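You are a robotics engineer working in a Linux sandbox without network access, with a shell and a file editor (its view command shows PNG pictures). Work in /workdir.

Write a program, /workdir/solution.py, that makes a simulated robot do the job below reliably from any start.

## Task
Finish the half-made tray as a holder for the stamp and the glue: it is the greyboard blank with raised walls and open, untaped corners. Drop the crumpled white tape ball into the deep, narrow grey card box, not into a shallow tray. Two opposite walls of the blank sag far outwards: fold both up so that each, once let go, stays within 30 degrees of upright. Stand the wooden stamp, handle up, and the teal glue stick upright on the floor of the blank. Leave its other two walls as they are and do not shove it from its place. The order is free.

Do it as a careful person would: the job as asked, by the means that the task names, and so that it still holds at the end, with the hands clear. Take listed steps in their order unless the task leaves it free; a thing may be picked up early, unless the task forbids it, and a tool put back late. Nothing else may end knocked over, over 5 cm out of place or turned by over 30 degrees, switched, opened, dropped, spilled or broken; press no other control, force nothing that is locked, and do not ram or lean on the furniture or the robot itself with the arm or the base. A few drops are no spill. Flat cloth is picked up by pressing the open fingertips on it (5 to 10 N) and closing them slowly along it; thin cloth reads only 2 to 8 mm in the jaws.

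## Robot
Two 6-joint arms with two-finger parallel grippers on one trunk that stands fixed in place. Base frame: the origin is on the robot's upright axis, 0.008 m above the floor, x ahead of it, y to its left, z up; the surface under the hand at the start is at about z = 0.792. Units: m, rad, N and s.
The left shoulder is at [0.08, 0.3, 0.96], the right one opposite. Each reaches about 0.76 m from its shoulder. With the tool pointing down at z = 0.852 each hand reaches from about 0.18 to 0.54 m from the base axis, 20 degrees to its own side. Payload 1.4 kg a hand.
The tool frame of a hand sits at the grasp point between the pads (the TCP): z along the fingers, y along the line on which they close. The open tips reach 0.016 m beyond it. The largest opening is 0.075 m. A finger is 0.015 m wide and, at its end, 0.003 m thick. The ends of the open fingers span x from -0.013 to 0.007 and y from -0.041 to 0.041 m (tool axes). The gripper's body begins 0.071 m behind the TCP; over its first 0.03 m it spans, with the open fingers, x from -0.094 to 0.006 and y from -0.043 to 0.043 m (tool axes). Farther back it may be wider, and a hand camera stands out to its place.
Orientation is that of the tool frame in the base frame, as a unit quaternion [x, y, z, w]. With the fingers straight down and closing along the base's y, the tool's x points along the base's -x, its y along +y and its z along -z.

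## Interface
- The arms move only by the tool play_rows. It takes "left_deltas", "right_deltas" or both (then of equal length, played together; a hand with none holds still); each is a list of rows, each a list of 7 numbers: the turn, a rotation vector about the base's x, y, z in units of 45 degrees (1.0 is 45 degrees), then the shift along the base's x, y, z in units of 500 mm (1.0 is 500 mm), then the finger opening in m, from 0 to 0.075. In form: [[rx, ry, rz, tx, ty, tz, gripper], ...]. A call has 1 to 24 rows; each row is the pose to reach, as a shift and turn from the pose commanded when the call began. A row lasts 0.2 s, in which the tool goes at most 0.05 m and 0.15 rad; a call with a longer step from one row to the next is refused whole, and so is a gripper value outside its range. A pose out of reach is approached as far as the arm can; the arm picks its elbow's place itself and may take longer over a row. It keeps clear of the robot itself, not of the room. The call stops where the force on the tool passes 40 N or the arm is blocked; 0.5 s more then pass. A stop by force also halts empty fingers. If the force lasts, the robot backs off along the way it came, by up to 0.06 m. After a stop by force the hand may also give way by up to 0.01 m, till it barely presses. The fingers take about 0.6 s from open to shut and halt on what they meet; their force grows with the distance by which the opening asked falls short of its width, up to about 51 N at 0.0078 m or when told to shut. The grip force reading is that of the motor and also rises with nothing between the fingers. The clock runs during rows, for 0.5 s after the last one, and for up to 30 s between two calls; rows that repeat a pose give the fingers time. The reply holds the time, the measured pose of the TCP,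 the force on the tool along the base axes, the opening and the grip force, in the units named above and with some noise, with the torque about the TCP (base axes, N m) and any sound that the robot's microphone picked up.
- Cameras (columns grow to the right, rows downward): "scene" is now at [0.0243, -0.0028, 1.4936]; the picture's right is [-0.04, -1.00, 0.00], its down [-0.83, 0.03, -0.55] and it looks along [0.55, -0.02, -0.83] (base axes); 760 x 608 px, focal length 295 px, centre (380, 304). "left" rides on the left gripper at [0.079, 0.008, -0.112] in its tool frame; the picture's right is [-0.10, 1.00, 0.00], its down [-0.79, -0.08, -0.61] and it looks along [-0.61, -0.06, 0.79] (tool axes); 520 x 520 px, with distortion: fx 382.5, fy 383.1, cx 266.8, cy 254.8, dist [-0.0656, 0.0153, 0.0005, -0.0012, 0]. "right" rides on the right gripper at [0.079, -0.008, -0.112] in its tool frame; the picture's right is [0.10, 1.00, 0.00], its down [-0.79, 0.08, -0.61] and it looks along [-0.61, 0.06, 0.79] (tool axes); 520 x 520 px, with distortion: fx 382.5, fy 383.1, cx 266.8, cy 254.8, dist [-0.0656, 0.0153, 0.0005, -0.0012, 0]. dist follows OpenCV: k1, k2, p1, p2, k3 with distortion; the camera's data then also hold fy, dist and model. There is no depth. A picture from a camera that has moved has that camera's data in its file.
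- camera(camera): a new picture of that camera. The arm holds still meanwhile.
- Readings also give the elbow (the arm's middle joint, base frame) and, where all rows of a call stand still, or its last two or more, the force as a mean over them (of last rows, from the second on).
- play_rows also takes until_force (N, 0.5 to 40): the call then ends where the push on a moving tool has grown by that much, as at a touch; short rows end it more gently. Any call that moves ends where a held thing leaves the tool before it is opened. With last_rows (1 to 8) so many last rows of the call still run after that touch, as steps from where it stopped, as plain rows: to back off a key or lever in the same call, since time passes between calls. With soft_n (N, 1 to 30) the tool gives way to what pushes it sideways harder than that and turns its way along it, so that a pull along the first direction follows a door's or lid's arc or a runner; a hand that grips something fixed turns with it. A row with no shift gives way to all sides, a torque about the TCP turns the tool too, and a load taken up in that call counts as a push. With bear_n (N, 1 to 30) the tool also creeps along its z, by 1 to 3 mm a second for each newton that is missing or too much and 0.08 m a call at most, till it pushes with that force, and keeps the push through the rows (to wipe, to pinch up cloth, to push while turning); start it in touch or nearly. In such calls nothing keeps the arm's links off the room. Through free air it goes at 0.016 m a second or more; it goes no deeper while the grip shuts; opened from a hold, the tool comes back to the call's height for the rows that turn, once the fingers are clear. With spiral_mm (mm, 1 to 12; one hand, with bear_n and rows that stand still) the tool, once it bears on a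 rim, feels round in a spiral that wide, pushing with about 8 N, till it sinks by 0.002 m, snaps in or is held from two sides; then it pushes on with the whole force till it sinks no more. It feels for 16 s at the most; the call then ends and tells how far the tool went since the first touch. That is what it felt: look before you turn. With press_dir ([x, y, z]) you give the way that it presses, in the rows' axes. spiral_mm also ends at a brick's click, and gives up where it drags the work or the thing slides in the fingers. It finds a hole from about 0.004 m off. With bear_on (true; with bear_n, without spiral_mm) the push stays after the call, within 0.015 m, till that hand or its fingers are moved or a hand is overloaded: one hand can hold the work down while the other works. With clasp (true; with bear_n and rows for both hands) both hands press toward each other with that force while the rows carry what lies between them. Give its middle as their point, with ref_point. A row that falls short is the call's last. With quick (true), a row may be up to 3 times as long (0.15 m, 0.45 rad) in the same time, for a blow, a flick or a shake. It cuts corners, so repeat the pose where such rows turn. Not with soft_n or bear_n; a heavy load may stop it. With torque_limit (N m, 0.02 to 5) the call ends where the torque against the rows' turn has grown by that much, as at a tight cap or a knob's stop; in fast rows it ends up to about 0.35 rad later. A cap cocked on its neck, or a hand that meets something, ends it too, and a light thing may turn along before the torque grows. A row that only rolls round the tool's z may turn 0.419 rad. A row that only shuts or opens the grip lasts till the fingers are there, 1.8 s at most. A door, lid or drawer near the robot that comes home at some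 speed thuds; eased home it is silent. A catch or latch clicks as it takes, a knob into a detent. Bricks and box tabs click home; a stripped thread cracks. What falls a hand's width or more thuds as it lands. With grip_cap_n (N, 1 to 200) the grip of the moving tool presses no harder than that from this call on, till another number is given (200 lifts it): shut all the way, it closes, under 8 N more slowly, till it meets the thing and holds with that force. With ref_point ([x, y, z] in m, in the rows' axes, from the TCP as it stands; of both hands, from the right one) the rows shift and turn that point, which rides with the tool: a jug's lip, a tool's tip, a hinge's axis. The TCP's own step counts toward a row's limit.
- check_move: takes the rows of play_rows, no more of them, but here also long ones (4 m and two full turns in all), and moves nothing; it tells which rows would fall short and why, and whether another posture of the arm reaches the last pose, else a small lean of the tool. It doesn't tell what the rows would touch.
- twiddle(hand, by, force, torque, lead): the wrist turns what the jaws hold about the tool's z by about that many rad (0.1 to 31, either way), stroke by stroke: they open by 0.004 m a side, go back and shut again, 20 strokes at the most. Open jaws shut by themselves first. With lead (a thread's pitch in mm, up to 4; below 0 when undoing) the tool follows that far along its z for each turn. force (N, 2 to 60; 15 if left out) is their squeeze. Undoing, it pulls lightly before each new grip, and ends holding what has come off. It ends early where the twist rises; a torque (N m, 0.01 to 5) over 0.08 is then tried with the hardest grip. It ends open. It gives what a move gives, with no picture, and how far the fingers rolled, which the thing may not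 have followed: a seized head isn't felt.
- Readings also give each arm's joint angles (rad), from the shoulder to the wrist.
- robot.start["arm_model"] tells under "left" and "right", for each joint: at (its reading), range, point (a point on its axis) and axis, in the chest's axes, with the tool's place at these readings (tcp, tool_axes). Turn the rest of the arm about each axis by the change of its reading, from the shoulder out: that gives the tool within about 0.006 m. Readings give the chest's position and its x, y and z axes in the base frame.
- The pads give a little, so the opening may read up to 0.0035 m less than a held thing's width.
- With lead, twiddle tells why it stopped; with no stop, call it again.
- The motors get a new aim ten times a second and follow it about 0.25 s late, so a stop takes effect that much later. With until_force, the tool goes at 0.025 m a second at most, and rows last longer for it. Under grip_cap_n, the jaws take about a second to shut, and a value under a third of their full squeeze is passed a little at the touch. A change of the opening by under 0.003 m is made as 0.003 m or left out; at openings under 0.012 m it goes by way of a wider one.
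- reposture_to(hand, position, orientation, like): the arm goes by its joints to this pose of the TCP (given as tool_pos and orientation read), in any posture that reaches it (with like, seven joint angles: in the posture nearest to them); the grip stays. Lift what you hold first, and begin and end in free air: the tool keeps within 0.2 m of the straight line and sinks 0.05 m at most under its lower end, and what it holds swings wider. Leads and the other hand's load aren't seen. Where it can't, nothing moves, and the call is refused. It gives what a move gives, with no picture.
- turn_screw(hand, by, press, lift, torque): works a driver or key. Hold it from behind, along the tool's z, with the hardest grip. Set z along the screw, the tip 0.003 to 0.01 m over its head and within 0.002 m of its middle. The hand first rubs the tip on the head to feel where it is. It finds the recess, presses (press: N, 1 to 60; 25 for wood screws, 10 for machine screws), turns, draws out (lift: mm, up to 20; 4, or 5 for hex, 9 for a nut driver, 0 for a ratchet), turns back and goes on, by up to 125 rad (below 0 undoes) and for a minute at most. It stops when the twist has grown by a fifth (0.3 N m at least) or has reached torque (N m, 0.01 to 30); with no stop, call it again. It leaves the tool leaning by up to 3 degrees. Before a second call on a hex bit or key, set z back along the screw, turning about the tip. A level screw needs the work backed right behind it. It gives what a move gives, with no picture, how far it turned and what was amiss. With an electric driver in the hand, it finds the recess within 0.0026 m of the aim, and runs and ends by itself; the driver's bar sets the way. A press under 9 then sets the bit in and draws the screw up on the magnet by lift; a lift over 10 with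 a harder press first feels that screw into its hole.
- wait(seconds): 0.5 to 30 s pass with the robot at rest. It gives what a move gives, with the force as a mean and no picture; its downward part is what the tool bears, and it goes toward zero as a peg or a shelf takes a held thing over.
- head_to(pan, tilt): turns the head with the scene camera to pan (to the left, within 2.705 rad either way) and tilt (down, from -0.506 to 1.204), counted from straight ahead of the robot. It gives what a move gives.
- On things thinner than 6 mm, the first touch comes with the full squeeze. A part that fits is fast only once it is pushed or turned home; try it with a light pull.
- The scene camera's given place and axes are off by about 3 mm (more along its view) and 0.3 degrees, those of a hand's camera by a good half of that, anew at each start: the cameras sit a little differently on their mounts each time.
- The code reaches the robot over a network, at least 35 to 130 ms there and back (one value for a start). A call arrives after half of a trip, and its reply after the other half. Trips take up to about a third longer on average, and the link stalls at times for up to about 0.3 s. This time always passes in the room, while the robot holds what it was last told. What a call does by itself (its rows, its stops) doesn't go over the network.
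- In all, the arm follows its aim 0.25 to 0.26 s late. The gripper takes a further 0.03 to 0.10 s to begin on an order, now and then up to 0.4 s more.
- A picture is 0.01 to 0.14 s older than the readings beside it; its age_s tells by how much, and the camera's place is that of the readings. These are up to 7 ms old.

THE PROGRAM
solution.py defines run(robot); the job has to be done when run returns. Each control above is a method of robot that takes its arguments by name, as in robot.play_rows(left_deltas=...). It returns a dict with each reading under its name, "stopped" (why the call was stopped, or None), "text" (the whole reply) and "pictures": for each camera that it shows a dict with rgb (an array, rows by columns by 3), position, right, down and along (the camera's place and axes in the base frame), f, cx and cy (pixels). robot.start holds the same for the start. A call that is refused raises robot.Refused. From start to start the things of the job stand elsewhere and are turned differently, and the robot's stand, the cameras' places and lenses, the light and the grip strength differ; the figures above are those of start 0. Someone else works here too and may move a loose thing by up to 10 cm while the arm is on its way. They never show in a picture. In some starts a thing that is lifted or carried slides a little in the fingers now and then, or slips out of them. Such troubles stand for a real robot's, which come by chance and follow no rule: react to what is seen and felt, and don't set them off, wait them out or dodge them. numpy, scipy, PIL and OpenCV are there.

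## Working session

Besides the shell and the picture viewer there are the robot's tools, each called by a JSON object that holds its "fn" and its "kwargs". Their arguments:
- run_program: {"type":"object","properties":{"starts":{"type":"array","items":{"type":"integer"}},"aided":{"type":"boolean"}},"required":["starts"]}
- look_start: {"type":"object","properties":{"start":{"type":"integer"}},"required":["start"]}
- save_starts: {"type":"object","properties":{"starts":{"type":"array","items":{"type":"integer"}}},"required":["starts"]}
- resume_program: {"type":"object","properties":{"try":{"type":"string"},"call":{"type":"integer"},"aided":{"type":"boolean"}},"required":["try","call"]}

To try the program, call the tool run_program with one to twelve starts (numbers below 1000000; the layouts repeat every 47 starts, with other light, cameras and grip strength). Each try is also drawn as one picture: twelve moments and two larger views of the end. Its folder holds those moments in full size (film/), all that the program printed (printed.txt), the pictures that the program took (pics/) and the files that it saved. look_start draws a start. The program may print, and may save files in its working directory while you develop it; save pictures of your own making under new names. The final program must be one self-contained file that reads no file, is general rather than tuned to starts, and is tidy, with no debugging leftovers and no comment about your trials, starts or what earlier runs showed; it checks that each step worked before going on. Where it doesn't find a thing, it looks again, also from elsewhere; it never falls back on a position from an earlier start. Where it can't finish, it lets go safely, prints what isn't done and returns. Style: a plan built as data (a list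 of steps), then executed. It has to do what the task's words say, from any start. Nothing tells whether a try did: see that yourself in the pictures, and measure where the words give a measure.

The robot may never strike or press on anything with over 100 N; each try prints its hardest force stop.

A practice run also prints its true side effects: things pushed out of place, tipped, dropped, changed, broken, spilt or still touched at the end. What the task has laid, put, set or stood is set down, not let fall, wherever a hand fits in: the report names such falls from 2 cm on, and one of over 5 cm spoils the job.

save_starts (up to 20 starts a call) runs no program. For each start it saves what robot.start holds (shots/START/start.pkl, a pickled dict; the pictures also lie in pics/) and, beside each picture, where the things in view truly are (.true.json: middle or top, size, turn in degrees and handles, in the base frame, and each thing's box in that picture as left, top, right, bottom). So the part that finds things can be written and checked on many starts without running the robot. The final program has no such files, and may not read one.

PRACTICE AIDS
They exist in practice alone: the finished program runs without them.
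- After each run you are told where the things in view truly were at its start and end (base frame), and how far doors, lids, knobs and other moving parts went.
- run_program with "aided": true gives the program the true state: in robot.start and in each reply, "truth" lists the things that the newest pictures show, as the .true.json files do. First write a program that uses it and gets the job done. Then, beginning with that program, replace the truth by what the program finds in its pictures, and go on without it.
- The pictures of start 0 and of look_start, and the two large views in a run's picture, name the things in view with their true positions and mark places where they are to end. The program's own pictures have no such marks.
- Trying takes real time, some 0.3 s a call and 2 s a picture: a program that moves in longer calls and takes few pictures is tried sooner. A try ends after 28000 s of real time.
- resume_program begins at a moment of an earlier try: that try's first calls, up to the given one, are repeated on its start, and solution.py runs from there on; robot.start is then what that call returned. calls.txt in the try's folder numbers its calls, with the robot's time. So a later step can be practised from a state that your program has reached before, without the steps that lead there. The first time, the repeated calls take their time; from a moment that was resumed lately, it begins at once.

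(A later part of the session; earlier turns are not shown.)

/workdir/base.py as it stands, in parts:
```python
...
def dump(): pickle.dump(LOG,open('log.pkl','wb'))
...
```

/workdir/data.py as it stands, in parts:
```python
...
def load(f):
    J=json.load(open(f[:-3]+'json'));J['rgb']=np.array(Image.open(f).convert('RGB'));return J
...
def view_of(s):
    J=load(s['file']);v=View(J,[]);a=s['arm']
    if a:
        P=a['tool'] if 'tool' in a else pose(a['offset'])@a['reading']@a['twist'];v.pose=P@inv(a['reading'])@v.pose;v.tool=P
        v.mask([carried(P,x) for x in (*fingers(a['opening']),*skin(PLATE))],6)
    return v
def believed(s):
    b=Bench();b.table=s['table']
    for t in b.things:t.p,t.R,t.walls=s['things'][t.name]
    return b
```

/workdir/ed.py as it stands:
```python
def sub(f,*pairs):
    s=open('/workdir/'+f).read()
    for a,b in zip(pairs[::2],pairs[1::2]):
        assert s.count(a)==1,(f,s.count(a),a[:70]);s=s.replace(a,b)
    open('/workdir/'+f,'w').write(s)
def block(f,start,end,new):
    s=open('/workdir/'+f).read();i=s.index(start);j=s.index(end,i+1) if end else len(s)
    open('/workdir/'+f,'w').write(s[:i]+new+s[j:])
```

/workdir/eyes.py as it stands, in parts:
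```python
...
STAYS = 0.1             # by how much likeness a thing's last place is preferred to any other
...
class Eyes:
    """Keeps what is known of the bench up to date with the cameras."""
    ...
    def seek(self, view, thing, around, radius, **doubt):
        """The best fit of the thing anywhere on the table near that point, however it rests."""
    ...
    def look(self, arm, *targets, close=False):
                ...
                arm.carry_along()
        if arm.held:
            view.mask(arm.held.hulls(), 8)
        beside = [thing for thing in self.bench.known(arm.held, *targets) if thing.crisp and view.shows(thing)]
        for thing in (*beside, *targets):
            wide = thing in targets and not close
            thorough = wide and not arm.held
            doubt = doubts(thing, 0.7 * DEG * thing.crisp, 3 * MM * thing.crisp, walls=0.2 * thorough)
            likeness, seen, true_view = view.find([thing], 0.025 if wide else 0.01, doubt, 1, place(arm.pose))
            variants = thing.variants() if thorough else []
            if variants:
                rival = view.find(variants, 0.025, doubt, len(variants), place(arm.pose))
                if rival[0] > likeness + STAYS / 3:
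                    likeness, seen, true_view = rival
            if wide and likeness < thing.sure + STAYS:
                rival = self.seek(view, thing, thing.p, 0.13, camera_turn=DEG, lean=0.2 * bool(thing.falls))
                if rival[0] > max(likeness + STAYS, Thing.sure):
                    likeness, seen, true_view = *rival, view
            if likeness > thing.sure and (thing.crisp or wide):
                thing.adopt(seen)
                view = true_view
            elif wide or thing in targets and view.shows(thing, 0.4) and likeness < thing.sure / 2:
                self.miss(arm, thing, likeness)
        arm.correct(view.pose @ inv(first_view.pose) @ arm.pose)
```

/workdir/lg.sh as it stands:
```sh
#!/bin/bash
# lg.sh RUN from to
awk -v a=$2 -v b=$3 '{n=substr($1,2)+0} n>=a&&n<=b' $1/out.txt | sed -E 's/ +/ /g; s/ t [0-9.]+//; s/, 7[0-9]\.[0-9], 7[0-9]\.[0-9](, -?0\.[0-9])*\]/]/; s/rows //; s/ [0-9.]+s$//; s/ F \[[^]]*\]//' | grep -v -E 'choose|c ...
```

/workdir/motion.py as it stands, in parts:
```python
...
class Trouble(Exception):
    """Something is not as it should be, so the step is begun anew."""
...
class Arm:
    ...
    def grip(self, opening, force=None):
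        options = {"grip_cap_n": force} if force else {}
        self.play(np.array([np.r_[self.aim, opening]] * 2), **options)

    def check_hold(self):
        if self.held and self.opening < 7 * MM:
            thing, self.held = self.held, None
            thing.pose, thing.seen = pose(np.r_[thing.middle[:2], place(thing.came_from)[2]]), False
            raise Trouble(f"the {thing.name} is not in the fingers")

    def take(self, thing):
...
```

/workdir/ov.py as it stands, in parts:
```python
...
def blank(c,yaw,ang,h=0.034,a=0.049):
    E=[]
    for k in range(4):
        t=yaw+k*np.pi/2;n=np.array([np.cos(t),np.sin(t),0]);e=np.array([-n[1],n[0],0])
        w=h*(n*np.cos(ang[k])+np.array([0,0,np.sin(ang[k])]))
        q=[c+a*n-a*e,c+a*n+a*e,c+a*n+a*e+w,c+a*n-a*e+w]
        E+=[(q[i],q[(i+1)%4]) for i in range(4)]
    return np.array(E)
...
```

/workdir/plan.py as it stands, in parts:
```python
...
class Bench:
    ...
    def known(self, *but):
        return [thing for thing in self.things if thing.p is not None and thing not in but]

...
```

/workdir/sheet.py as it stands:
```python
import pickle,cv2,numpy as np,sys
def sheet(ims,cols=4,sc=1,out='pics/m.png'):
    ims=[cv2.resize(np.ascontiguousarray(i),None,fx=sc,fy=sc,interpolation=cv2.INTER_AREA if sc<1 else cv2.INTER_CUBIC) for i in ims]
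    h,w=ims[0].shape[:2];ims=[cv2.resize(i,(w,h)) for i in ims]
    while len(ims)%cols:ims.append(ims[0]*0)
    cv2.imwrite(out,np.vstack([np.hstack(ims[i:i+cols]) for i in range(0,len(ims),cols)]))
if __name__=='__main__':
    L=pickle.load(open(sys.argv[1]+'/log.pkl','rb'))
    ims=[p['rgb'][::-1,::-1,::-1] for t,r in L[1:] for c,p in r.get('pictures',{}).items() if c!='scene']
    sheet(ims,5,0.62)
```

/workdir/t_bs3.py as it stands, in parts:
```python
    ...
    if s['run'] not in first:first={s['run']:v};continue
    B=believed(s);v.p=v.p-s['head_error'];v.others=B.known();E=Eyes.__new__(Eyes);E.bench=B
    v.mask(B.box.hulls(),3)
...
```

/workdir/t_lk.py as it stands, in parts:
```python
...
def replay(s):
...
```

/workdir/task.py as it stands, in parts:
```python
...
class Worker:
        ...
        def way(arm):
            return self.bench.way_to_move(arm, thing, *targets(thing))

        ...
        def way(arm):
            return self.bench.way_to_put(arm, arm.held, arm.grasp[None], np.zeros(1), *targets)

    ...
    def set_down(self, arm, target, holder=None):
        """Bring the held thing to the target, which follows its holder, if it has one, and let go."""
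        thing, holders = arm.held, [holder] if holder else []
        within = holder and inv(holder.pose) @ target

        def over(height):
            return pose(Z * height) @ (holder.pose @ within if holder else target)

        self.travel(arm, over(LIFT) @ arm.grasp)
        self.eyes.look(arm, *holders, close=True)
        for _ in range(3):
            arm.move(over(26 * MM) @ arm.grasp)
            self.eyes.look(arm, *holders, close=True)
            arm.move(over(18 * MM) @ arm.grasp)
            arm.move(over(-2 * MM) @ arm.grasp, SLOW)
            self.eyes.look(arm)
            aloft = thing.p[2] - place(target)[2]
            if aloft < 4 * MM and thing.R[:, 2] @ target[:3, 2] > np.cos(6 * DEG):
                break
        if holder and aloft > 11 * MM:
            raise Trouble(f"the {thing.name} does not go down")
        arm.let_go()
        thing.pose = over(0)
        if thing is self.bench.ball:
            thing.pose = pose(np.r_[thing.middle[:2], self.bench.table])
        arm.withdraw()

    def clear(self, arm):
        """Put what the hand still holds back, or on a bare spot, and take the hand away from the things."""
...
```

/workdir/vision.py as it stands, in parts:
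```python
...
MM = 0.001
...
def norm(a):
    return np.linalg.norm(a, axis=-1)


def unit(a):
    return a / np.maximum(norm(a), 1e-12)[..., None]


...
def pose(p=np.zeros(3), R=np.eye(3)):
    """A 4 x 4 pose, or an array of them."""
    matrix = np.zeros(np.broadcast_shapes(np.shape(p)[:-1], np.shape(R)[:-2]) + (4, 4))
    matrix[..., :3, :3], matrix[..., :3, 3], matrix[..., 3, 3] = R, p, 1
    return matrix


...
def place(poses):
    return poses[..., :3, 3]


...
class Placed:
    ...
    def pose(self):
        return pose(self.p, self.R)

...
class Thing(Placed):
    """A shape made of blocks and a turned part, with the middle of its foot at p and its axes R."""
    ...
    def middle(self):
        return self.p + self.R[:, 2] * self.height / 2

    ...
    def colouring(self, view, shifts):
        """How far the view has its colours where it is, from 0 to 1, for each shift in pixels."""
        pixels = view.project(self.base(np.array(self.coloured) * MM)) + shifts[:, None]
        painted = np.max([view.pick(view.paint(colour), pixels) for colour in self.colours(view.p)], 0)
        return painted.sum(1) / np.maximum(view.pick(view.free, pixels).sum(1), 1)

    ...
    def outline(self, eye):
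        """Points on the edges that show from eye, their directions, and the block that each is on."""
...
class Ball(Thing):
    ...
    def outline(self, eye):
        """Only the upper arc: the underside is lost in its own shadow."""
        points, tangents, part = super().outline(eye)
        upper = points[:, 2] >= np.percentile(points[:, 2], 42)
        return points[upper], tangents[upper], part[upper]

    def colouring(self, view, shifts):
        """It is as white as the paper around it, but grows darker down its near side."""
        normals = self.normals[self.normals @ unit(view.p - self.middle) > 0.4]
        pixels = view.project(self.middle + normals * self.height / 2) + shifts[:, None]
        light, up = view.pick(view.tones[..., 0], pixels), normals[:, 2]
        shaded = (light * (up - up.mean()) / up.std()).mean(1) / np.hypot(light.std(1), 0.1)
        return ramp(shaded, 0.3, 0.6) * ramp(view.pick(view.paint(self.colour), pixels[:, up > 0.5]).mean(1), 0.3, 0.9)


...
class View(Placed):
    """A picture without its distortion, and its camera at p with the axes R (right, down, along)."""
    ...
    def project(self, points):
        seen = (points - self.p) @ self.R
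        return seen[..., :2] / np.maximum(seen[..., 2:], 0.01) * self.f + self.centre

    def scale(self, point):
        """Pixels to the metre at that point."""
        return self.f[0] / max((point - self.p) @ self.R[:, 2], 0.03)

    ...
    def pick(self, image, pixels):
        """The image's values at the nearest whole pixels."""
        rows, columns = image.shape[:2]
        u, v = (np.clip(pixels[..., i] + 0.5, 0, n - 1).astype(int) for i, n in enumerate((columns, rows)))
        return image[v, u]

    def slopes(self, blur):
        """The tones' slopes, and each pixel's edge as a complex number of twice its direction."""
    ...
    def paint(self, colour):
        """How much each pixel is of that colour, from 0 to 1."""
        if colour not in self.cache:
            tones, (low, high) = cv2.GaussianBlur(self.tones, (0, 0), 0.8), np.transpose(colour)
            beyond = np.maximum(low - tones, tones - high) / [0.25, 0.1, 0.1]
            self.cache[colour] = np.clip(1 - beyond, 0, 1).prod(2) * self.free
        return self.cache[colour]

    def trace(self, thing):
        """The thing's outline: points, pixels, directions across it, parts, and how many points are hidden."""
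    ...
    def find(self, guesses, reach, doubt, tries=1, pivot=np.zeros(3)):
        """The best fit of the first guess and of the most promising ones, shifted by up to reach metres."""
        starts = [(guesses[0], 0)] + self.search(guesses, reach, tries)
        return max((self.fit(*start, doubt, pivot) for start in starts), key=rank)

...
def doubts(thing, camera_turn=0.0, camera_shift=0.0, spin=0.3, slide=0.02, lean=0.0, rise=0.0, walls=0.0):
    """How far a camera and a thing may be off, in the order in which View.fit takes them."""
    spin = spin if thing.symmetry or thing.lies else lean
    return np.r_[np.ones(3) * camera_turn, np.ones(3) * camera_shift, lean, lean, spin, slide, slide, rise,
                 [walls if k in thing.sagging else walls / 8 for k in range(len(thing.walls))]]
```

```bash
cd /workdir && cat > t_bs4.py <<'E'
# features of true and false ball fits
from data import *
S=pickle.load(open('bs.pkl','rb'));rows=[];seen=set()
_f=View.fit;L=[]
def f(self,g,*a,**k):
    r=_f(self,g,*a,**k);L.append(r);return r
View.fit=f
def feats(v,b):
    n=b.normals[b.normals@unit(v.p-b.middle)>0.55];px=v.project(b.middle+n*b.height/2)
    du,dv,e=v.slopes(0.7*MM*v.scale(b.middle));g=np.hypot(v.pick(du[...,0],px),v.pick(dv[...,0],px));ee=v.pick(e,px)
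    t=v.pick(cv2.GaussianBlur(v.tones,(0,0),1),px)
    pts,tan,_=Thing.outline(b,v.p);low=pts[:,2]<np.percentile(pts[:,2],42);u=v.project(pts[low]);ac=unit(v.project(pts[low]+tan[low]*MM)-u)[:,::-1]*[1,-1]
    ed=v.slopes(b.roughness*v.scale(b.middle))[2];lo=(v.pick(ed,u)*(ac[:,0]-1j*ac[:,1])**2).real.mean()
    return [np.median(g),np.percentile(g,25),np.abs(ee).mean(),abs(ee.mean())/np.abs(ee).mean(),t[:,1:].std(0).sum(),lo,b.colouring(v,np.zeros((1,2)))[0]]
for s in S[int(sys.argv[1])::2]:
    k=(s['run'],s['kind'])
    if s['kind'][2] or (k in seen and (s['kind'][0]!='table' or s['kind'][1]=='head')) or (s['kind'][0]=='box' and hash(s['run'])%2):continue
    seen.add(k);v=view_of(s);B=believed(s);b=B.ball;c=np.array(s['truth']['ball']['centre']);off=B.blank.p-np.array(s['truth']['blank']['centre'])
    if not s['arm'] and s.get('head_error') is not None:v.p=v.p-s['head_error']
    b.p=np.r_[(c+off)[:2],B.table];b.R=np.eye(3);v.others=B.known();E=Eyes.__new__(Eyes);E.bench=B
    if v.pick(v.free,v.trace(b)[1]).mean()>.9:
        l,t,_=v.find([b],.012,doubts(b),3);rows.append((s['run'],s['kind'],1,l,*feats(v,t)))
    L.clear();E.seek(v,b,B.blank.p,.25)
    for l,t,_ in L:
        if l>.15 and norm(v.project(t.middle)-v.project(b.middle))>.04*v.scale(b.middle):rows.append((s['run'],s['kind'],0,l,*feats(v,t)))
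pickle.dump(rows,open(f'bs4_{sys.argv[1]}.pkl','wb'))
E
(OMP_NUM_THREADS=1 python3 t_bs4.py 0 & OMP_NUM_THREADS=1 python3 t_bs4.py 1; wait); python3 - <<'E'
import pickle,numpy as np
np.set_printoptions(precision=3,suppress=True,linewidth=200)
R=pickle.load(open('bs4_0.pkl','rb'))+pickle.load(open('bs4_1.pkl','rb'))
print('like med p25 edge coherence tintspread lowarc colouring')
for cam in('head','hand'):
  for lab in(1,0):
    A=np.array([r[3:] for r in R if r[1][1]==cam and r[2]==lab]);print(cam,lab,len(A));print(np.percentile(A,[1,10,50,90,99],axis=0))
for r in R:
    if r[0]=='032_start200025' and r[2] and r[1][0]=='table':print(r[1],np.array(r[3:]))
E
```

```text
like med p25 edge coherence tintspread lowarc colouring
head 1 58
[[ 0.103  0.077  0.026  0.37   0.04   0.008 -0.076  0.69 ]
 [ 0.426  0.097  0.037  0.397  0.18   0.01  -0.014  0.869]
 [ 0.619  0.146  0.066  0.466  0.337  0.029  0.172  1.   ]
 [ 0.735  0.278  0.145  0.542  0.55   0.06   0.383  1.   ]
 [ 0.758  0.418  0.183  0.581  0.826  0.092  0.501  1.   ]]
head 0 195
[[ 0.152  0.019  0.009  0.248  0.086  0.01  -0.272  0.23 ]
 [ 0.169  0.026  0.012  0.304  0.229  0.058 -0.047  0.442]
 [ 0.229  0.049  0.021  0.372  0.443  0.088  0.065  0.746]
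 [ 0.288  0.148  0.082  0.507  0.639  0.119  0.178  0.999]
 [ 0.331  0.194  0.104  0.557  0.76   0.242  0.322  1.   ]]
hand 1 66
[[ 0.354  0.03   0.013  0.308  0.047  0.01  -0.074  0.986]
 [ 0.405  0.035  0.017  0.326  0.094  0.012  0.091  1.   ]
 [ 0.53   0.044  0.024  0.37   0.199  0.015  0.196  1.   ]
 [ 0.586  0.056  0.03   0.405  0.35   0.031  0.412  1.   ]
 [ 0.624  0.066  0.04   0.445  0.419  0.049  0.533  1.   ]]
hand 0 271
[[ 0.153  0.005  0.002  0.117  0.077  0.009 -0.525  0.285]
 [ 0.18   0.01   0.004  0.177  0.241  0.018 -0.304  0.542]
 [ 0.28   0.025  0.013  0.296  0.545  0.043 -0.044  0.918]
 [ 0.405  0.222  0.08   0.541  0.715  0.288  0.134  1.   ]
 [ 0.483  0.286  0.125  0.617  0.803  0.391  0.328  1.   ]]
('table', 'hand', False) [0.341 0.048 0.022 0.405 0.275 0.041 0.382 1.   ]
('table', 'head', False) [0.18  0.105 0.063 0.534 0.352 0.019 0.136 0.814]
('table', 'head', False) [0.278 0.109 0.056 0.541 0.371 0.02  0.183 0.81 ]/workdir/vision.py:390: RuntimeWarning: Mean of empty slice.
  return ramp(shaded, 0.3, 0.6) * ramp(view.pick(view.paint(self.colour), pixels[:, up > 0.5]).mean(1), 0.3, 0.9)
numpy/_core/_methods.py:136: RuntimeWarning: invalid value encountered in divide
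  ret = um.true_divide(
/workdir/vision.py:390: RuntimeWarning: Mean of empty slice.
  return ramp(shaded, 0.3, 0.6) * ramp(view.pick(view.paint(self.colour), pixels[:, up > 0.5]).mean(1), 0.3, 0.9)
numpy/_core/_methods.py:136: RuntimeWarning: invalid value encountered in divide
  ret = um.true_divide(
```

```bash
cd /workdir && python3 - <<'E'
import pickle,numpy as np
np.set_printoptions(precision=2,suppress=True,linewidth=200)
R=pickle.load(open('bs4_0.pkl','rb'))+pickle.load(open('bs4_1.pkl','rb'))
ramp=lambda v,a,b:np.clip((v-a)/(b-a),0,1)
def sc(A,mode):
    like,med,p25,edge,coh,spread,lo,col=A.T;ag=like/ramp(col,-.3,.9)
    if mode>=1:col=col*ramp(spread,.11,.05)
    if mode>=2:col=col*ramp(edge*(1-coh),.08,.22)
    if mode>=3:ag=ag+.4*lo
    return ag*ramp(col,-.3,.9)
for mode in range(4):
  for cam in('head','hand'):
    P,N=(sc(np.array([r[3:] for r in R if r[1][1]==cam and r[2]==lab]),mode) for lab in(1,0))
    print(mode,cam,np.sort(P)[:9],np.median(P).round(2),np.sort(N)[::-1][[0,1,2,4,8,16,32]])
  print('   white',sc(np.array([r[3:] for r in R if r[0]=='032_start200025' and r[2] and r[1][0]=='table']),mode))
for r in R:
    if r[2] and sc(np.array([r[3:]]),2)<.3:print(r[0],r[1],np.array(r[3:]))
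E
```

```text
0 head [0.   0.18 0.28 0.41 0.41 0.43 0.43 0.46 0.51] 0.62 [0.38 0.37 0.33 0.32 0.31 0.29 0.27]
0 hand [0.34 0.36 0.37 0.37 0.4  0.4  0.4  0.41 0.42] 0.53 [0.51 0.5  0.49 0.48 0.44 0.43 0.4 ]
   white [0.34 0.18 0.28]
1 head [0.   0.18 0.19 0.28 0.37 0.41 0.41 0.43 0.46] 0.6 [0.32 0.27 0.26 0.25 0.23 0.22 0.2 ]
1 hand [0.34 0.36 0.37 0.37 0.4  0.4  0.4  0.41 0.42] 0.53 [0.48 0.48 0.46 0.43 0.41 0.38 0.36]
   white [0.34 0.18 0.28]
2 head [0.   0.17 0.17 0.18 0.19 0.28 0.28 0.37 0.38] 0.59 [0.32 0.26 0.23 0.22 0.21 0.2  0.18]
2 hand [0.34 0.36 0.37 0.37 0.4  0.4  0.4  0.41 0.42] 0.53 [0.32 0.32 0.31 0.29 0.28 0.26 0.19]
   white [0.34 0.18 0.28]
3 head [-0.03  0.19  0.19  0.2   0.23  0.33  0.35  0.44  0.46] 0.65 [0.42 0.26 0.26 0.25 0.23 0.21 0.19]
3 hand [0.37 0.4  0.44 0.46 0.46 0.47 0.47 0.48 0.48] 0.6 [0.35 0.34 0.32 0.31 0.27 0.24 0.19]
   white [0.49 0.23 0.35]
019_start3 ('box', 'head', False) [ 0.    0.28  0.18  0.56  0.57  0.03 -0.08  1.  ]
021_start9 ('box', 'head', False) [0.64 0.18 0.04 0.43 0.82 0.06 0.27 0.86]
032_start200025 ('table', 'head', False) [0.18 0.11 0.06 0.53 0.35 0.02 0.14 0.81]
019_start39 ('box', 'head', False) [0.67 0.17 0.04 0.43 0.84 0.05 0.31 0.92]
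021_start9 ('box', 'head', False) [0.66 0.14 0.03 0.38 0.69 0.06 0.27 0.87]
030_start200020 ('box', 'head', False) [ 0.76  0.08  0.04  0.42  0.47  0.11 -0.    0.92]
032_start200025 ('table', 'head', False) [0.28 0.11 0.06 0.54 0.37 0.02 0.18 0.81]
```

```bash
cd /workdir && python3 - <<'E'
from ed import *
sub('vision.py','''        """It is as white as the paper around it, but grows darker down its near side."""
''','''        """It is as white as the paper around it, but grows darker down its near side,
        and from close by its creases run every way."""
''','''        return ramp(shaded, 0.3, 0.6) * ramp(view.pick(view.paint(self.colour), pixels[:, up > 0.5]).mean(1), 0.3, 0.9)
''','''        white = view.pick(view.paint(self.colour), pixels[:, up >= min(0.5, up.max())]).mean(1)
        scale = view.scale(self.middle)
        edges = view.pick(view.slopes(0.7 * MM * scale)[2], pixels)
        creased = np.abs(edges).mean(1) - np.abs(edges.mean(1)) if scale * self.height > 30 else 1
        return ramp(shaded, 0.3, 0.6) * ramp(white, 0.3, 0.9) * ramp(creased, 0.08, 0.22)
''')
sub('eyes.py','''            likeness, seen, true_view = view.find([thing], 0.025 if wide else 0.01, doubt, 1, place(arm.pose))
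''','''            reach, tries = (0.025, 3) if wide else (0.01, 1)
            likeness, seen, true_view = view.find([thing], reach, doubt, tries, place(arm.pose))
''','''max(likeness + STAYS, Thing.sure):''','''max(likeness + STAYS, (thing.sure + Thing.sure) / 2):''')
E
cat > t_bs5.py <<'E'
from t_lk import *
S=[s for s in pickle.load(open('bs.pkl','rb')) if s['arm'] and 'tool' in s['arm'] and not s['kind'][2]];E=[]
for s in S[int(sys.argv[1])::2]:
    c=np.array(s['truth']['ball']['centre']);d0=norm(s['things']['ball'][0][:2]-c[:2]);B,arm,err=replay(s)
    e=norm((B.ball.p-B.blank.p-c+s['truth']['blank']['centre'])[:2])/MM
    if d0<.13 and (err or e>8) or (not err and e>8):print(s['run'],s['call'],round(d0/MM),err,round(e))
    if not err:E.append(e)
print(len(E),np.median(E))
E
(OMP_NUM_THREADS=1 python3 t_bs5.py 0 & OMP_NUM_THREADS=1 python3 t_bs5.py 1; wait); ./lg.sh runs/032_start200026 147 156 170 | grep -v -E "find (stamp|ball)";  ./lg.sh runs/032_start200026 172 180 170 | grep -v -E "find (stamp|ball)"
```

```text
031_start200019 29 11 None 10
031_start200021 28 7 None 14
032_start200025 56 289 None 391
13 2.706328650294533
030_start200019 29 11 None 10
030_start200020 28 13 None 14
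030_start200021 27 16 None 27
032_start200025 39 322 None 429
032_start200025 64 388 None 406
14 3.6069009295939756
[147] find blank x1 0.66 at [605.4 -74.1 826.2] moved [0.3 1.2 0. ] lean 0 [72.2 76.3 72.9 73.9] err [ 2.4 -0.1 -1.6] tilt 0
[147] find box x1 0.62 at [711.8 130.6 839.4] moved [1.6 0.6 0. ] lean 0 err [ 4.8 -2.4 -0.6] tilt 0
[147] find glue x1 0.76 at [621.5 103. 823.8] moved [0.5 0.5 0. ] lean 87 err [ 0.5 -0. 1.8] tilt 90
[147] arm [-0.1 -0.7 -1. ] [-0.5 -0.3 0.5] table 809.4
[147] TROUBLE there is no way to move the glue
[147] make_way glue
[147] pick glue 
[148] left 8 [526.4 86.4 967.5] open 0.0749 0.0 true [621. 103. 822.] y104 t90 
[148] look left glue
[149] find box x1 0.63 at [710.7 130.7 839.4] moved [-1.2 0.1 0. ] lean 0 err [ 3.7 -2.3 -0.6] tilt 0
[149] find glue x1 0.62 at [624.1 101.1 823.8] moved [ 2.6 -1.9 0. ] lean 87 err [ 3.1 -1.9 1.8] tilt 90
[149] arm [-1.3 -0.5 -0.8] [-0.8 -0.5 0.5] table 809.4
[150] left 5 [591.6 104.2 873.1] open 0.0545 0.1 true [621. 103. 822.] y104 t90 
[150] look left glue
[151] find box x1 0.71 at [711.9 133.5 839.4] moved [1.3 2.8 0. ] lean 0 err [ 4.9 0.5 -0.6] tilt 0
[151] find glue x1 0.45 at [656.6 111.6 823.8] moved [32.5 10.5 0. ] lean 87 err [35.6 8.6 1.8] tilt 90
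[151] arm [-2.4 -0.7 -4. ] [-0.9 -0.5 0.6] table 809.4
[152] MOVED crumpled tape ball [10. 5. 0.] yaw 3.0 tilt 0
[152] MOVED deep card box [10. 5. 0.] yaw 4.0 tilt 0
[152] left 5 [666.3 116.9 835.8] open 0.0456 0.1 true [621. 103. 822.] y104 t90 
[153] left 1 [666.7 115.6 835.9] open 0.0456 0.1 true [621. 103. 822.] y104 t90 
[154] left 1 [665.7 117.1 831.8] open 0.0456 0.1 true [621. 103. 822.] y104 t90 
[155] left 2 [665.8 117.4 831.7] open 0.0238 15.6 true [621. 103. 822.] y104 t90 
[156] left 4 [663.9 117.8 870.8] open 0.0238 16.4 true [619. 104. 861.] y103 t91 
[156] set_down left 
[172] find glue x1 0.81 at [517.2 91.1 821.4] moved [-4.8 -0.6 0. ] lean 90 err [-0.8 -3.9 -0.6] tilt 90
[172] arm [-1.8 0.4 -6.2] [-0.9 -0.1 0.5] table 809.4
[173] left 9 [515.1 140.3 891.4] open 0.0451 0.1 true [518. 95. 822.] y165 t90 
[173] look left glue
[174] find glue x1 0.83 at [520. 95.1 821.4] moved [2.8 3.9 0. ] lean 90 err [ 2. 0.1 -0.6] tilt 90
[174] arm [-1.9 0.2 -6.8] [-0.9 -0.1 0.5] table 809.4
[175] left 4 [521.7 120. 838.1] open 0.0451 0.1 true [518. 95. 822.] y165 t90 
[176] left 1 [522.7 121.9 838.4] open 0.0451 0.0 true [518. 95. 822.] y165 t90 
[177] left 1 [524.6 119.8 838.9] open 0.0451 0.0 true [518. 95. 822.] y165 t90 
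[178] left 2 [525.1 119.8 838.5] open 0.0238 17.2 true [520. 94. 822.] y164 t90 
[179] left 3 [525.6 120.5 886.6] open 0.0094 0.0 stopped in row 3 (left hand): the held thing left the tool; the commanded pose is now the measured one true [519. 97. 822
[180] left 2 [525.9 121.1 886.6] open 0.0 44.4 true [519. 97. 822.] y166 t90 
[180] TROUBLE the glue is not in the fingers
[180] clear left
```

```bash
cd /workdir && for a in "031_start200019 29" "031_start200021 28" "030_start200020 28" "030_start200021 27"; do set -- $a; ./lg.sh runs/$1 $2 $(($2+6)) 150 | grep -E "find (ball|blank)|open"; echo; done; python3 show.py runs/032_start200026 149 151 174; cp pics/m.png pics/m1.png; python3 show.py runs/030_start200021 25 27; cp pics/m.png pics/m2.png; python3 show.py runs/031_start200021 28 30; python3 -c "
import cv2,numpy as np
a=[cv2.imread(f'pics/m{k}.png') for k in('1','2','')];b=np.hstack(a[1:]);t=np.zeros_like(b);t[:,:a[0].shape[1]]=a[0];cv2.imwrite('pics/m.png',cv2.resize(np.vstack([t,b]),None,fx=.8,fy=.8,interpolation=cv2.INTER_AREA))"
```

```text
[29] find blank x1 0.71 at [593.3 -91.7 822.1] moved [ 1.2 -0.9 0. ] lean 0 [72.7 37.5 72.7 38.4] err [-1.7 3.3 -2.7] tilt 0
[29] find ball x1 0.43 at [587.6 -99.8 834.9] moved [-0.9 -6.5 0. ] lean 0 err [-10.4 -1.8 3.9] tilt 0
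[30] right 4 [ 555.5 -114.7 882.9] open 0.0725 0.1 true [598. -98. 831.] y-91 t0 
[31] find blank x1 0.62 at [593.1 -91.7 822.1] moved [-0.2 -0. 0. ] lean 0 [72.7 37.5 72.7 38.4] err [-1.9 3.3 -2.7] tilt 0
[31] find ball x1 0.48 at [ 582.5 -100.8 834.9] moved [-5. -0.9 0. ] lean 0 err [-15.5 -2.8 3.9] tilt 0
[32] right 4 [ 589.9 -101.6 838.2] open 0.0725 0.1 true [598. -98. 831.] y-91 t0 
[33] right 1 [ 589.9 -104.7 837.8] open 0.0725 0.1 true [598. -98. 831.] y-91 t0 
[34] right 2 [ 588.9 -104.4 835.5] open 0.0461 5.3 true [ 599. -102. 830.] y-91 t1 
[35] right 3 [ 588.4 -105.3 882.5] open 0.0409 9.1 true [ 598. -102. 878.] y-90 t1 

[28] find blank x1 0.73 at [ 552.3 -118.4 814.4] moved [-0.2 -0.2 0. ] lean 0 [72.9 38.3 72.8 38.3] err [10.3 6.6 4.7] tilt 0
[28] find ball x1 0.61 at [ 544.7 -109.1 828.3] moved [-5. 6.7 0. ] lean 1 err [-2.3 12.9 12.3] tilt 0
[29] left 5 [506.3 -86.6 869.9] open 0.0729 0.0 true [ 547. -122. 816.] y-97 t0 
[30] find blank x1 0.79 at [ 551.8 -119.5 814.4] moved [-0.5 -1.1 0. ] lean 0 [72.9 38.3 72.8 38.3] err [9.8 5.5 4.7] tilt 0
[30] find ball x1 0.39 at [526.3 -98.3 828.3] moved [-18.3 10.8 0. ] lean 1 err [-20.7 23.7 12.3] tilt 0
[31] left 4 [ 542.1 -107.7 826.5] open 0.0729 0.1 true [ 547. -122. 816.] y-97 t0 
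[32] left 1 [ 544.3 -109.2 827.7] open 0.0729 0.0 true [ 547. -122. 816.] y-97 t0 
[33] left 1 [ 543.6 -108.7 826.4] open 0.0729 0.1 true [ 547. -122. 816.] y-97 t0 
[34] left 2 [ 543.6 -107.8 826.9] open 0.0382 11.7 true [ 550. -119. 817.] y-98 t0 

[28] find ball x1 0.62 at [562.2 247.9 841.2] moved [-3.2 7.1 0. ] lean 9 err [-11.8 0.9 11.2] tilt 0
[29] left 4 [544.1 249. 895.9] open 0.0726 0.0 true [574. 247. 830.] y-69 t0 
[30] find ball x1 0.50 at [556.9 250.2 841.2] moved [-5.2 2.2 0. ] lean 9 err [-17.1 3.2 11.2] tilt 0
[31] left 4 [566.3 246.7 843.1] open 0.0726 0.1 true [574. 247. 830.] y-69 t0 
[32] left 2 [568.9 246.5 843.4] open 0.0385 16.3 true [573. 246. 830.] y-69 t0 
[33] left 4 [568.1 246.4 888.9] open 0.0373 10.6 true [573. 246. 874.] y-69 t1 
[34] left 7 [583.1 241.4 999.3] open 0.0373 10.3 true [591. 242. 987.] y-70 t17 

[27] find ball x1 0.58 at [554.5 171.7 833.4] moved [-2.3 6. 0. ] lean 14 err [-8.5 14.7 19.4] tilt 0
[28] left 4 [525.9 185.1 885. ] open 0.0733 0.1 true [563. 157. 814.] y-96 t0 
[29] find ball x1 0.49 at [550.3 173.6 833.4] moved [-4.2 2. 0. ] lean 14 err [-12.7 16.6 19.4] tilt 0
[30] left 4 [549.3 170.1 830.8] open 0.0733 0.0 true [563. 157. 814.] y-96 t0 
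[31] left 2 [552.9 169.5 831.4] open 0.0 23.3 true [583. 149. 814.] y-109 t0 
[32] left 2 [552.8 169.3 831.4] open 0.0359 0.0 true [583. 149. 814.] y-109 t0 
[33] left 4 [528.7 181.9 880.9] open 0.0359 0.1 true [583. 149. 814.] y-109 t0 
```

View /workdir/pics/m.png

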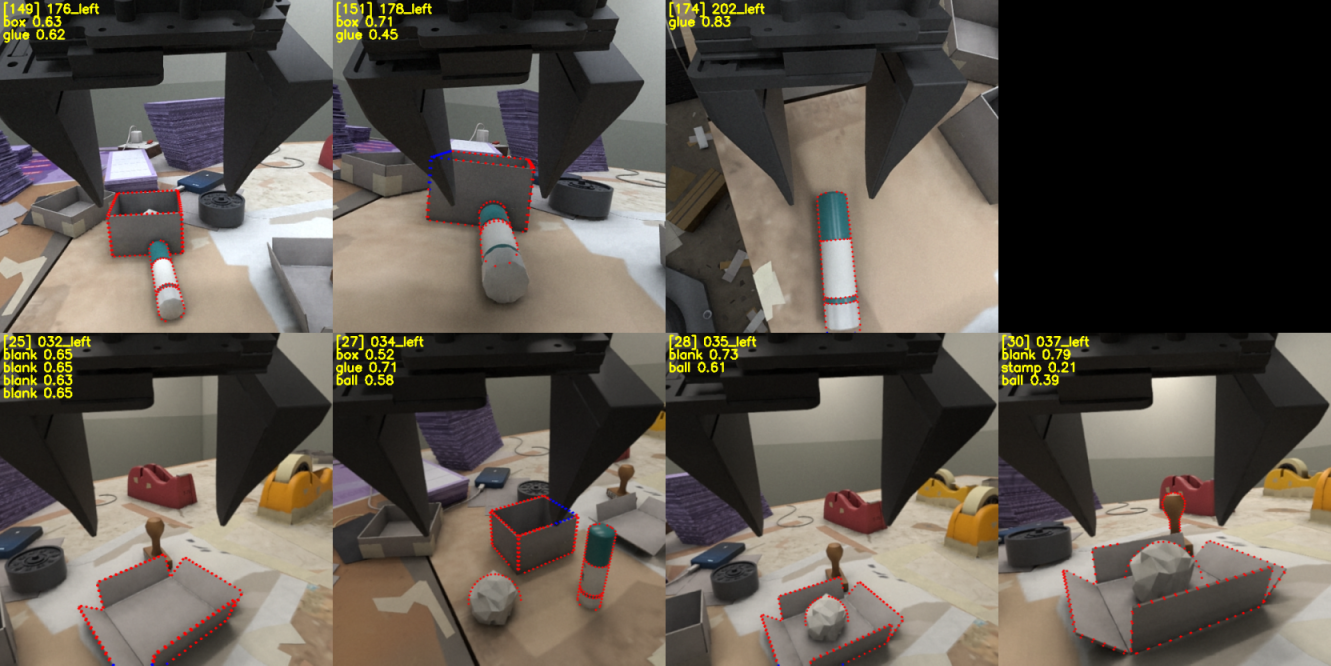

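```bash
cd /workdir && ./lg.sh runs/032_start200025 140 141 120; python3 - <<'E'
from ed import *
sub('motion.py','''    def check_hold(self):
        if self.held and self.opening < 7 * MM:
            thing, self.held = self.held, None
            thing.pose, thing.seen = pose(np.r_[thing.middle[:2], place(thing.came_from)[2]]), False
            raise Trouble(f"the {thing.name} is not in the fingers")
''','''    def part_with(self):
        """The held thing, which from now on is taken to rest under the hand."""
        thing, self.held = self.held, None
        thing.pose = pose(np.r_[thing.middle[:2], place(thing.came_from)[2]])
        return thing

    def check_hold(self):
        if self.held and self.opening < 7 * MM:
            thing = self.part_with()
            thing.seen = False
            raise Trouble(f"the {thing.name} is not in the fingers")
''','''        thing, self.held = self.held, None
        self.grip(thing.release)
''','''        self.grip(self.part_with().release)
''')
sub('task.py','''        thing.pose = over(0)
        if thing is self.bench.ball:
            thing.pose = pose(np.r_[thing.middle[:2], self.bench.table])
''','''        if thing is not self.bench.ball:
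            thing.pose = over(0)
''')
sub('eyes.py','''            variants = thing.variants() if thorough else []
''','''            if not wide and norm(seen.p - thing.p) > 0.02:
                likeness -= 1.5 * STAYS
            variants = thing.variants() if thorough else []
''')
E
sed -n '/def look/,$p' eyes.py; ./mk.sh vision.py motion.py plan.py eyes.py task.py; awk 'length>120' solution.py; python3 -m pyflakes solution.py 2>&1 | head; OMP_NUM_THREADS=1 python3 mock.py 3 9
```

```text
[140] right 16 [ 718.9 -137.9 890.2] open 0.0277 22.4 true [ 711. -122. 871.] y-55 t52 
[140] DROP stamp
[141] right 2 [ 718.6 -138.3 888.7] open 0.07 0.0 true [ 725. -101. 838.] y-98 t0 
[141] clear right
[141] set_down right 
    def look(self, arm, *targets, close=False):
        """Measure how a held thing sits in the fingers, and the things in the hand's view, the targets last."""
        view = first_view = self.hand_view(arm)
        if arm.held and arm.held.crisp:
            doubt = doubts(arm.held, spin=0.1, slide=0.008, lean=0.2, rise=0.01)
            likeness, seen, _ = view.find([arm.held], 0.025, doubt)
            if likeness > seen.sure:
                arm.grasp = inv(seen.pose) @ arm.pose
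                arm.carry_along()
        if arm.held:
            view.mask(arm.held.hulls(), 8)
        beside = [thing for thing in self.bench.known(arm.held, *targets) if thing.crisp and view.shows(thing)]
        for thing in (*beside, *targets):
            wide = thing in targets and not close
            thorough = wide and not arm.held
            doubt = doubts(thing, 0.7 * DEG * thing.crisp, 3 * MM * thing.crisp, walls=0.2 * thorough)
            reach, tries = (0.025, 3) if wide else (0.01, 1)
            likeness, seen, true_view = view.find([thing], reach, doubt, tries, place(arm.pose))
            if not wide and norm(seen.p - thing.p) > 0.02:
                likeness -= 1.5 * STAYS
            variants = thing.variants() if thorough else []
            if variants:
                rival = view.find(variants, 0.025, doubt, len(variants), place(arm.pose))
                if rival[0] > likeness + STAYS / 3:
                    likeness, seen, true_view = rival
            if wide and likeness < thing.sure + STAYS:
                rival = self.seek(view, thing, thing.p, 0.13, camera_turn=DEG, lean=0.2 * bool(thing.falls))
                if rival[0] > max(likeness + STAYS, (thing.sure + Thing.sure) / 2):
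                    likeness, seen, true_view = *rival, view
            if likeness > thing.sure and (thing.crisp or wide):
                thing.adopt(seen)
                view = true_view
            elif wide or thing in targets and view.shows(thing, 0.4) and likeness < thing.sure / 2:
                self.miss(arm, thing, likeness)
        arm.correct(view.pose @ inv(first_view.pose) @ arm.pose)
1501 solution.py
python3.13: No module named pyflakes
3 calls 84 rows 403 {'table': 45, 'blank': 20, 'box': 14, 'stamp': 20, 'glue': 31, 'ball': 25} 9
  aside glue left [530.  30.] [482.  85.] [-0. -0.  1.] 2 s
9 calls 98 rows 494 {'table': 45, 'blank': 23, 'box': 40, 'stamp': 24, 'glue': 20, 'ball': 22} 9
```

{"fn": "run_program", "kwargs": {"starts": [310001,310002,310003,310004,310005,310006,310007,310008,310009,310010,310011,310012]}}

```text
start 310001: the program ran to its end; ended at 200 s after 117 calls; force stops 0; side effects: none; picture: runs/033_start310001/film.png
truly, at the start (base frame, m): crumpled tape ball middle [0.543, -0.125, 0.825], turned -96.0 degrees; deep card box middle [0.617, 0.051, 0.832], turned 82.0 degrees; blank wall middle [0.532, -0.187, 0.813], turned to 39.2 degrees (shut 0.0, open 90.0); blank wall middle [0.551, -0.063, 0.813], turned to 39.2 degrees (shut 0.0, open 90.0); lot stamp middle [0.624, -0.195, 0.839], turned 157.0 degrees; greyboard blank middle [0.542, -0.125, 0.802], turned -98.0 degrees; glue stick middle [0.507, 0.064, 0.85], turned 122.0 degrees; cream card strip middle [0.544, 0.335, 0.803], turned -96.0 degrees; cream card strip middle [0.551, 0.309, 0.802], turned -96.0 degrees; white card strip middle [0.472, 0.455, 0.802], turned -96.0 degrees; blank wall middle [0.488, -0.117, 0.819], turned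 to 73.1 degrees (shut 0.0, open 90.0); white card strip middle [0.583, 0.402, 0.803], turned -96.0 degrees; cream card strip middle [0.618, 0.35, 0.802], turned -96.0 degrees; grey card tray middle [0.518, 0.524, 0.82], turned 172.0 degrees; blank wall middle [0.596, -0.133, 0.819], turned to 73.1 degrees (shut 0.0, open 90.0); cream card strip middle [0.523, 0.528, 0.804], turned 155.0 degrees
truly, at the end (base frame, m): crumpled tape ball middle [0.621, 0.052, 0.825], turned -94.0 degrees; deep card box middle [0.617, 0.051, 0.832], turned 82.0 degrees; blank wall middle [0.532, -0.175, 0.819], turned to 75.9 degrees (shut 0.0, open 90.0); blank wall middle [0.549, -0.068, 0.819], turned to 75.5 degrees (shut 0.0, open 90.0); lot stamp middle [0.532, -0.151, 0.841], turned 171.0 degrees; greyboard blank middle [0.54, -0.121, 0.802], turned -99.0 degrees; glue stick middle [0.572, -0.099, 0.852], turned 99.0 degrees; tape roll middle [0.552, -0.542, 0.874], turned to -0.0 degrees (shut 0.0, open 360.0); tape strip end middle [0.543, -0.623, 0.885], turned -96.0 degrees; tape strip middle [0.54, -0.652, 0.885], turned -96.0 degrees; tape dispenser middle [0.548, -0.574, 0.849], turned -96.0 degrees; white card strip middle [0.472, 0.455, 0.802], turned -96.0 degrees; grey card tray middle [0.074, -0.642, 0.678], turned 6.0 degrees; grey card tray middle [0.518, 0.524, 0.82], turned 172.0 degrees; cream card strip middle [0.523, 0.528, 0.804], turned 155.0 degrees; grey card tray middle [0.116, -0.723, 0.652], turned -105.0 degrees
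truly, parts that move: blank wall turns from 0 (shut) to 90 (open) degrees: 39.2 at the start, 38.9 to 39.2 on the way, 38.9 at the end; blank wall turns from 0 (shut) to 90 (open) degrees: 39.2 at the start, 38.9 to 39.2 on the way, 38.9 at the end; blank wall turns from 0 (shut) to 90 (open) degrees: 73.1 at the start, 73.1 to 73.2 on the way, 73.2 at the end; blank wall turns from 0 (shut) to 90 (open) degrees: 73.1 at the start, 73.1 to 73.2 on the way, 73.2 at the end; tape roll turns from 0 (shut) to 360 (open) degrees: -0 at the start, -0 to -0 on the way, -0 at the end; blank wall turns from 0 (shut) to 90 (open) degrees: 0 at the start, 0 to 0 on the way, 0 at the end; blank wall turns from 0 (shut) to 90 (open) degrees: -0.1 at the start, -0.1 to -0.1 on the way, -0.1 at the end; blank wall turns from 0 (shut) to 90 (open) degrees: 0 at the start, 0 to 0 on the way, 0 at the end
Done: the tape ball is in the deep box
Done: the blank's right wall stays up
Done: the blank's left wall stays up
Done: the stamp stands in the blank
Done: the glue stick stands in the blank

start 310002: the program ran to its end; ended at 204 s after 121 calls; force stops 0; side effects: none; picture: runs/033_start310002/film.png
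truly, at the start (base frame, m): crumpled tape ball middle [0.599, 0.003, 0.833], turned -84.0 degrees; deep card box middle [0.682, 0.217, 0.839], turned -84.0 degrees; blank wall middle [0.603, -0.06, 0.821], turned to 39.2 degrees (shut 0.0, open 90.0); blank wall middle [0.594, 0.065, 0.821], turned to 39.2 degrees (shut 0.0, open 90.0); lot stamp middle [0.737, -0.169, 0.846], turned 27.0 degrees; greyboard blank middle [0.598, 0.002, 0.81], turned -86.0 degrees; glue stick middle [0.627, 0.289, 0.857], turned 7.0 degrees; cream card strip middle [0.511, 0.427, 0.809], turned -84.0 degrees; cream card strip middle [0.499, 0.451, 0.811], turned -84.0 degrees; cream card strip middle [0.567, 0.482, 0.809], turned -84.0 degrees; white card strip middle [0.521, 0.525, 0.81], turned -84.0 degrees; tape roll middle [0.701, -0.402, 0.881], turned to -0.0 degrees (shut 0.0, open 360.0); blank wall middle [0.544, -0.002, 0.826], turned to 73.1 degrees (shut 0.0, open 90.0); tape dispenser middle [0.705, -0.434, 0.856], turned -84.0 degrees; grey card tray middle [0.742, 0.36, 0.829], turned -111.0 degrees; tape strip end middle [0.711, -0.483, 0.892], turned -84.0 degrees
truly, at the end (base frame, m): crumpled tape ball middle [0.688, 0.225, 0.833], turned -36.0 degrees; deep card box middle [0.682, 0.217, 0.839], turned -84.0 degrees; blank wall middle [0.602, -0.05, 0.827], turned to 75.5 degrees (shut 0.0, open 90.0); blank wall middle [0.594, 0.058, 0.827], turned to 76.5 degrees (shut 0.0, open 90.0); lot stamp middle [0.594, -0.02, 0.848], turned 5.0 degrees; greyboard blank middle [0.598, 0.004, 0.81], turned -86.0 degrees; glue stick middle [0.579, 0.021, 0.859], turned -16.0 degrees; white card strip middle [0.402, 0.552, 0.809], turned -84.0 degrees; grey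 card tray middle [0.43, 0.63, 0.827], turned -176.0 degrees; cream card strip middle [0.435, 0.635, 0.811], turned 167.0 degrees; grey card tray middle [0.258, -0.606, 0.685], turned 18.0 degrees; cream card strip middle [0.499, 0.451, 0.811], turned -84.0 degrees; grey card strip middle [0.442, 0.731, 0.825], turned -157.0 degrees; grey card tray middle [0.129, -0.643, 0.665], turned 34.0 degrees; white card strip middle [0.442, 0.732, 0.819], turned -171.0 degrees; white card strip middle [0.442, 0.739, 0.828], turned -164.0 degrees
truly, parts that move: blank wall turns from 0 (shut) to 90 (open) degrees: 39.2 at the start, 38.7 to 39.2 on the way, 38.7 at the end; blank wall turns from 0 (shut) to 90 (open) degrees: 39.2 at the start, 38.7 to 41 on the way, 41 at the end; tape roll turns from 0 (shut) to 360 (open) degrees: -0 at the start, -0 to -0 on the way, -0 at the end; blank wall turns from 0 (shut) to 90 (open) degrees: 73.1 at the start, 73.1 to 73.5 on the way, 73.5 at the end; blank wall turns from 0 (shut) to 90 (open) degrees: 73.1 at the start, 73.1 to 73.2 on the way, 73.2 at the end; blank wall turns from 0 (shut) to 90 (open) degrees: 0 at the start, 0 to 0 on the way, 0 at the end; blank wall turns from 0 (shut) to 90 (open) degrees: 0 at the start, 0 to 0 on the way, 0 at the end; blank wall turns from 0 (shut) to 90 (open) degrees: -0.1 at the start, -0.1 to -0.1 on the way, -0.1 at the end
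Done: the tape ball is in the deep box
Done: the blank's right wall stays up
Done: the blank's left wall stays up
Done: the stamp stands in the blank
Done: the glue stick stands in the blank

start 310003: the program ran to its end; ended at 204 s after 119 calls; force stops 0; side effects: none; picture: runs/033_start310003/film.png
truly, at the start (base frame, m): crumpled tape ball middle [0.572, -0.09, 0.827], turned -95.0 degrees; deep card box middle [0.696, 0.104, 0.834], turned -95.0 degrees; blank wall middle [0.563, -0.153, 0.815], turned to 39.2 degrees (shut 0.0, open 90.0); blank wall middle [0.579, -0.028, 0.815], turned to 39.2 degrees (shut 0.0, open 90.0); lot stamp middle [0.672, -0.148, 0.841], turned 91.0 degrees; greyboard blank middle [0.571, -0.09, 0.804], turned -97.0 degrees; glue stick middle [0.567, 0.179, 0.852], turned -31.0 degrees; cream card strip middle [0.563, 0.369, 0.805], turned -95.0 degrees; cream card strip middle [0.569, 0.343, 0.804], turned -95.0 degrees; white card strip middle [0.488, 0.488, 0.804], turned -95.0 degrees; blank wall middle [0.517, -0.084, 0.821], turned to 73.1 degrees (shut 0.0, open 90.0); cream card strip middle [0.635, 0.386, 0.804], turned -95.0 degrees; tape roll middle [0.592, -0.507, 0.876], turned to -0.0 degrees (shut 0.0, open 360.0); grey card tray middle [0.531, 0.558, 0.822], turned 173.0 degrees; cream card strip middle [0.537, 0.562, 0.806], turned 156.0 degrees; blank wall middle [0.625, -0.097, 0.821], turned to 73.1 degrees (shut 0.0, open 90.0)
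truly, at the end (base frame, m): crumpled tape ball middle [0.699, 0.109, 0.827], turned -61.0 degrees; deep card box middle [0.696, 0.104, 0.834], turned -95.0 degrees; blank wall middle [0.564, -0.138, 0.822], turned to 75.6 degrees (shut 0.0, open 90.0); blank wall middle [0.58, -0.031, 0.822], turned to 76.9 degrees (shut 0.0, open 90.0); lot stamp middle [0.565, -0.111, 0.843], turned 171.0 degrees; greyboard blank middle [0.572, -0.084, 0.804], turned -98.0 degrees; glue stick middle [0.556, -0.061, 0.854], turned -55.0 degrees; white card strip middle [0.488, 0.488, 0.804], turned -95.0 degrees; grey card tray middle [0.116, -0.619, 0.68], turned 7.0 degrees; grey card tray middle [0.531, 0.558, 0.822], turned 173.0 degrees; cream card strip middle [0.537, 0.562, 0.806], turned 156.0 degrees; grey card tray middle [0.16, -0.699, 0.654], turned -104.0 degrees; grey card tray middle [0.13, -0.673, 0.635], turned 41.0 degrees; cream card strip middle [0.563, 0.369, 0.805], turned -95.0 degrees; grey card tray middle [0.146, -0.775, 0.689], turned -144.0 degrees; grey card tray middle [-0.017, -0.63, 0.66], turned 22.0 degrees
truly, parts that move: blank wall turns from 0 (shut) to 90 (open) degrees: 39.2 at the start, 38.8 to 39.2 on the way, 38.8 at the end; blank wall turns from 0 (shut) to 90 (open) degrees: 39.2 at the start, 39 to 39.2 on the way, 39 at the end; blank wall turns from 0 (shut) to 90 (open) degrees: 73.1 at the start, 73.1 to 73.2 on the way, 73.2 at the end; tape roll turns from 0 (shut) to 360 (open) degrees: -0 at the start, -0 to -0 on the way, -0 at the end; blank wall turns from 0 (shut) to 90 (open) degrees: 73.1 at the start, 73.1 to 73.2 on the way, 73.2 at the end; blank wall turns from 0 (shut) to 90 (open) degrees: 0 at the start,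 0 to 0 on the way, 0 at the end; blank wall turns from 0 (shut) to 90 (open) degrees: 0 at the start, 0 to 0 on the way, 0 at the end; blank wall turns from 0 (shut) to 90 (open) degrees: -0.1 at the start, -0.1 to -0.1 on the way, -0.1 at the end
Done: the tape ball is in the deep box
Done: the blank's right wall stays up
Done: the blank's left wall stays up
Done: the stamp stands in the blank
Done: the glue stick stands in the blank

start 310004: the program ran to its end; ended at 226 s after 138 calls; force stops 0; side effects: none; picture: runs/033_start310004/film.png
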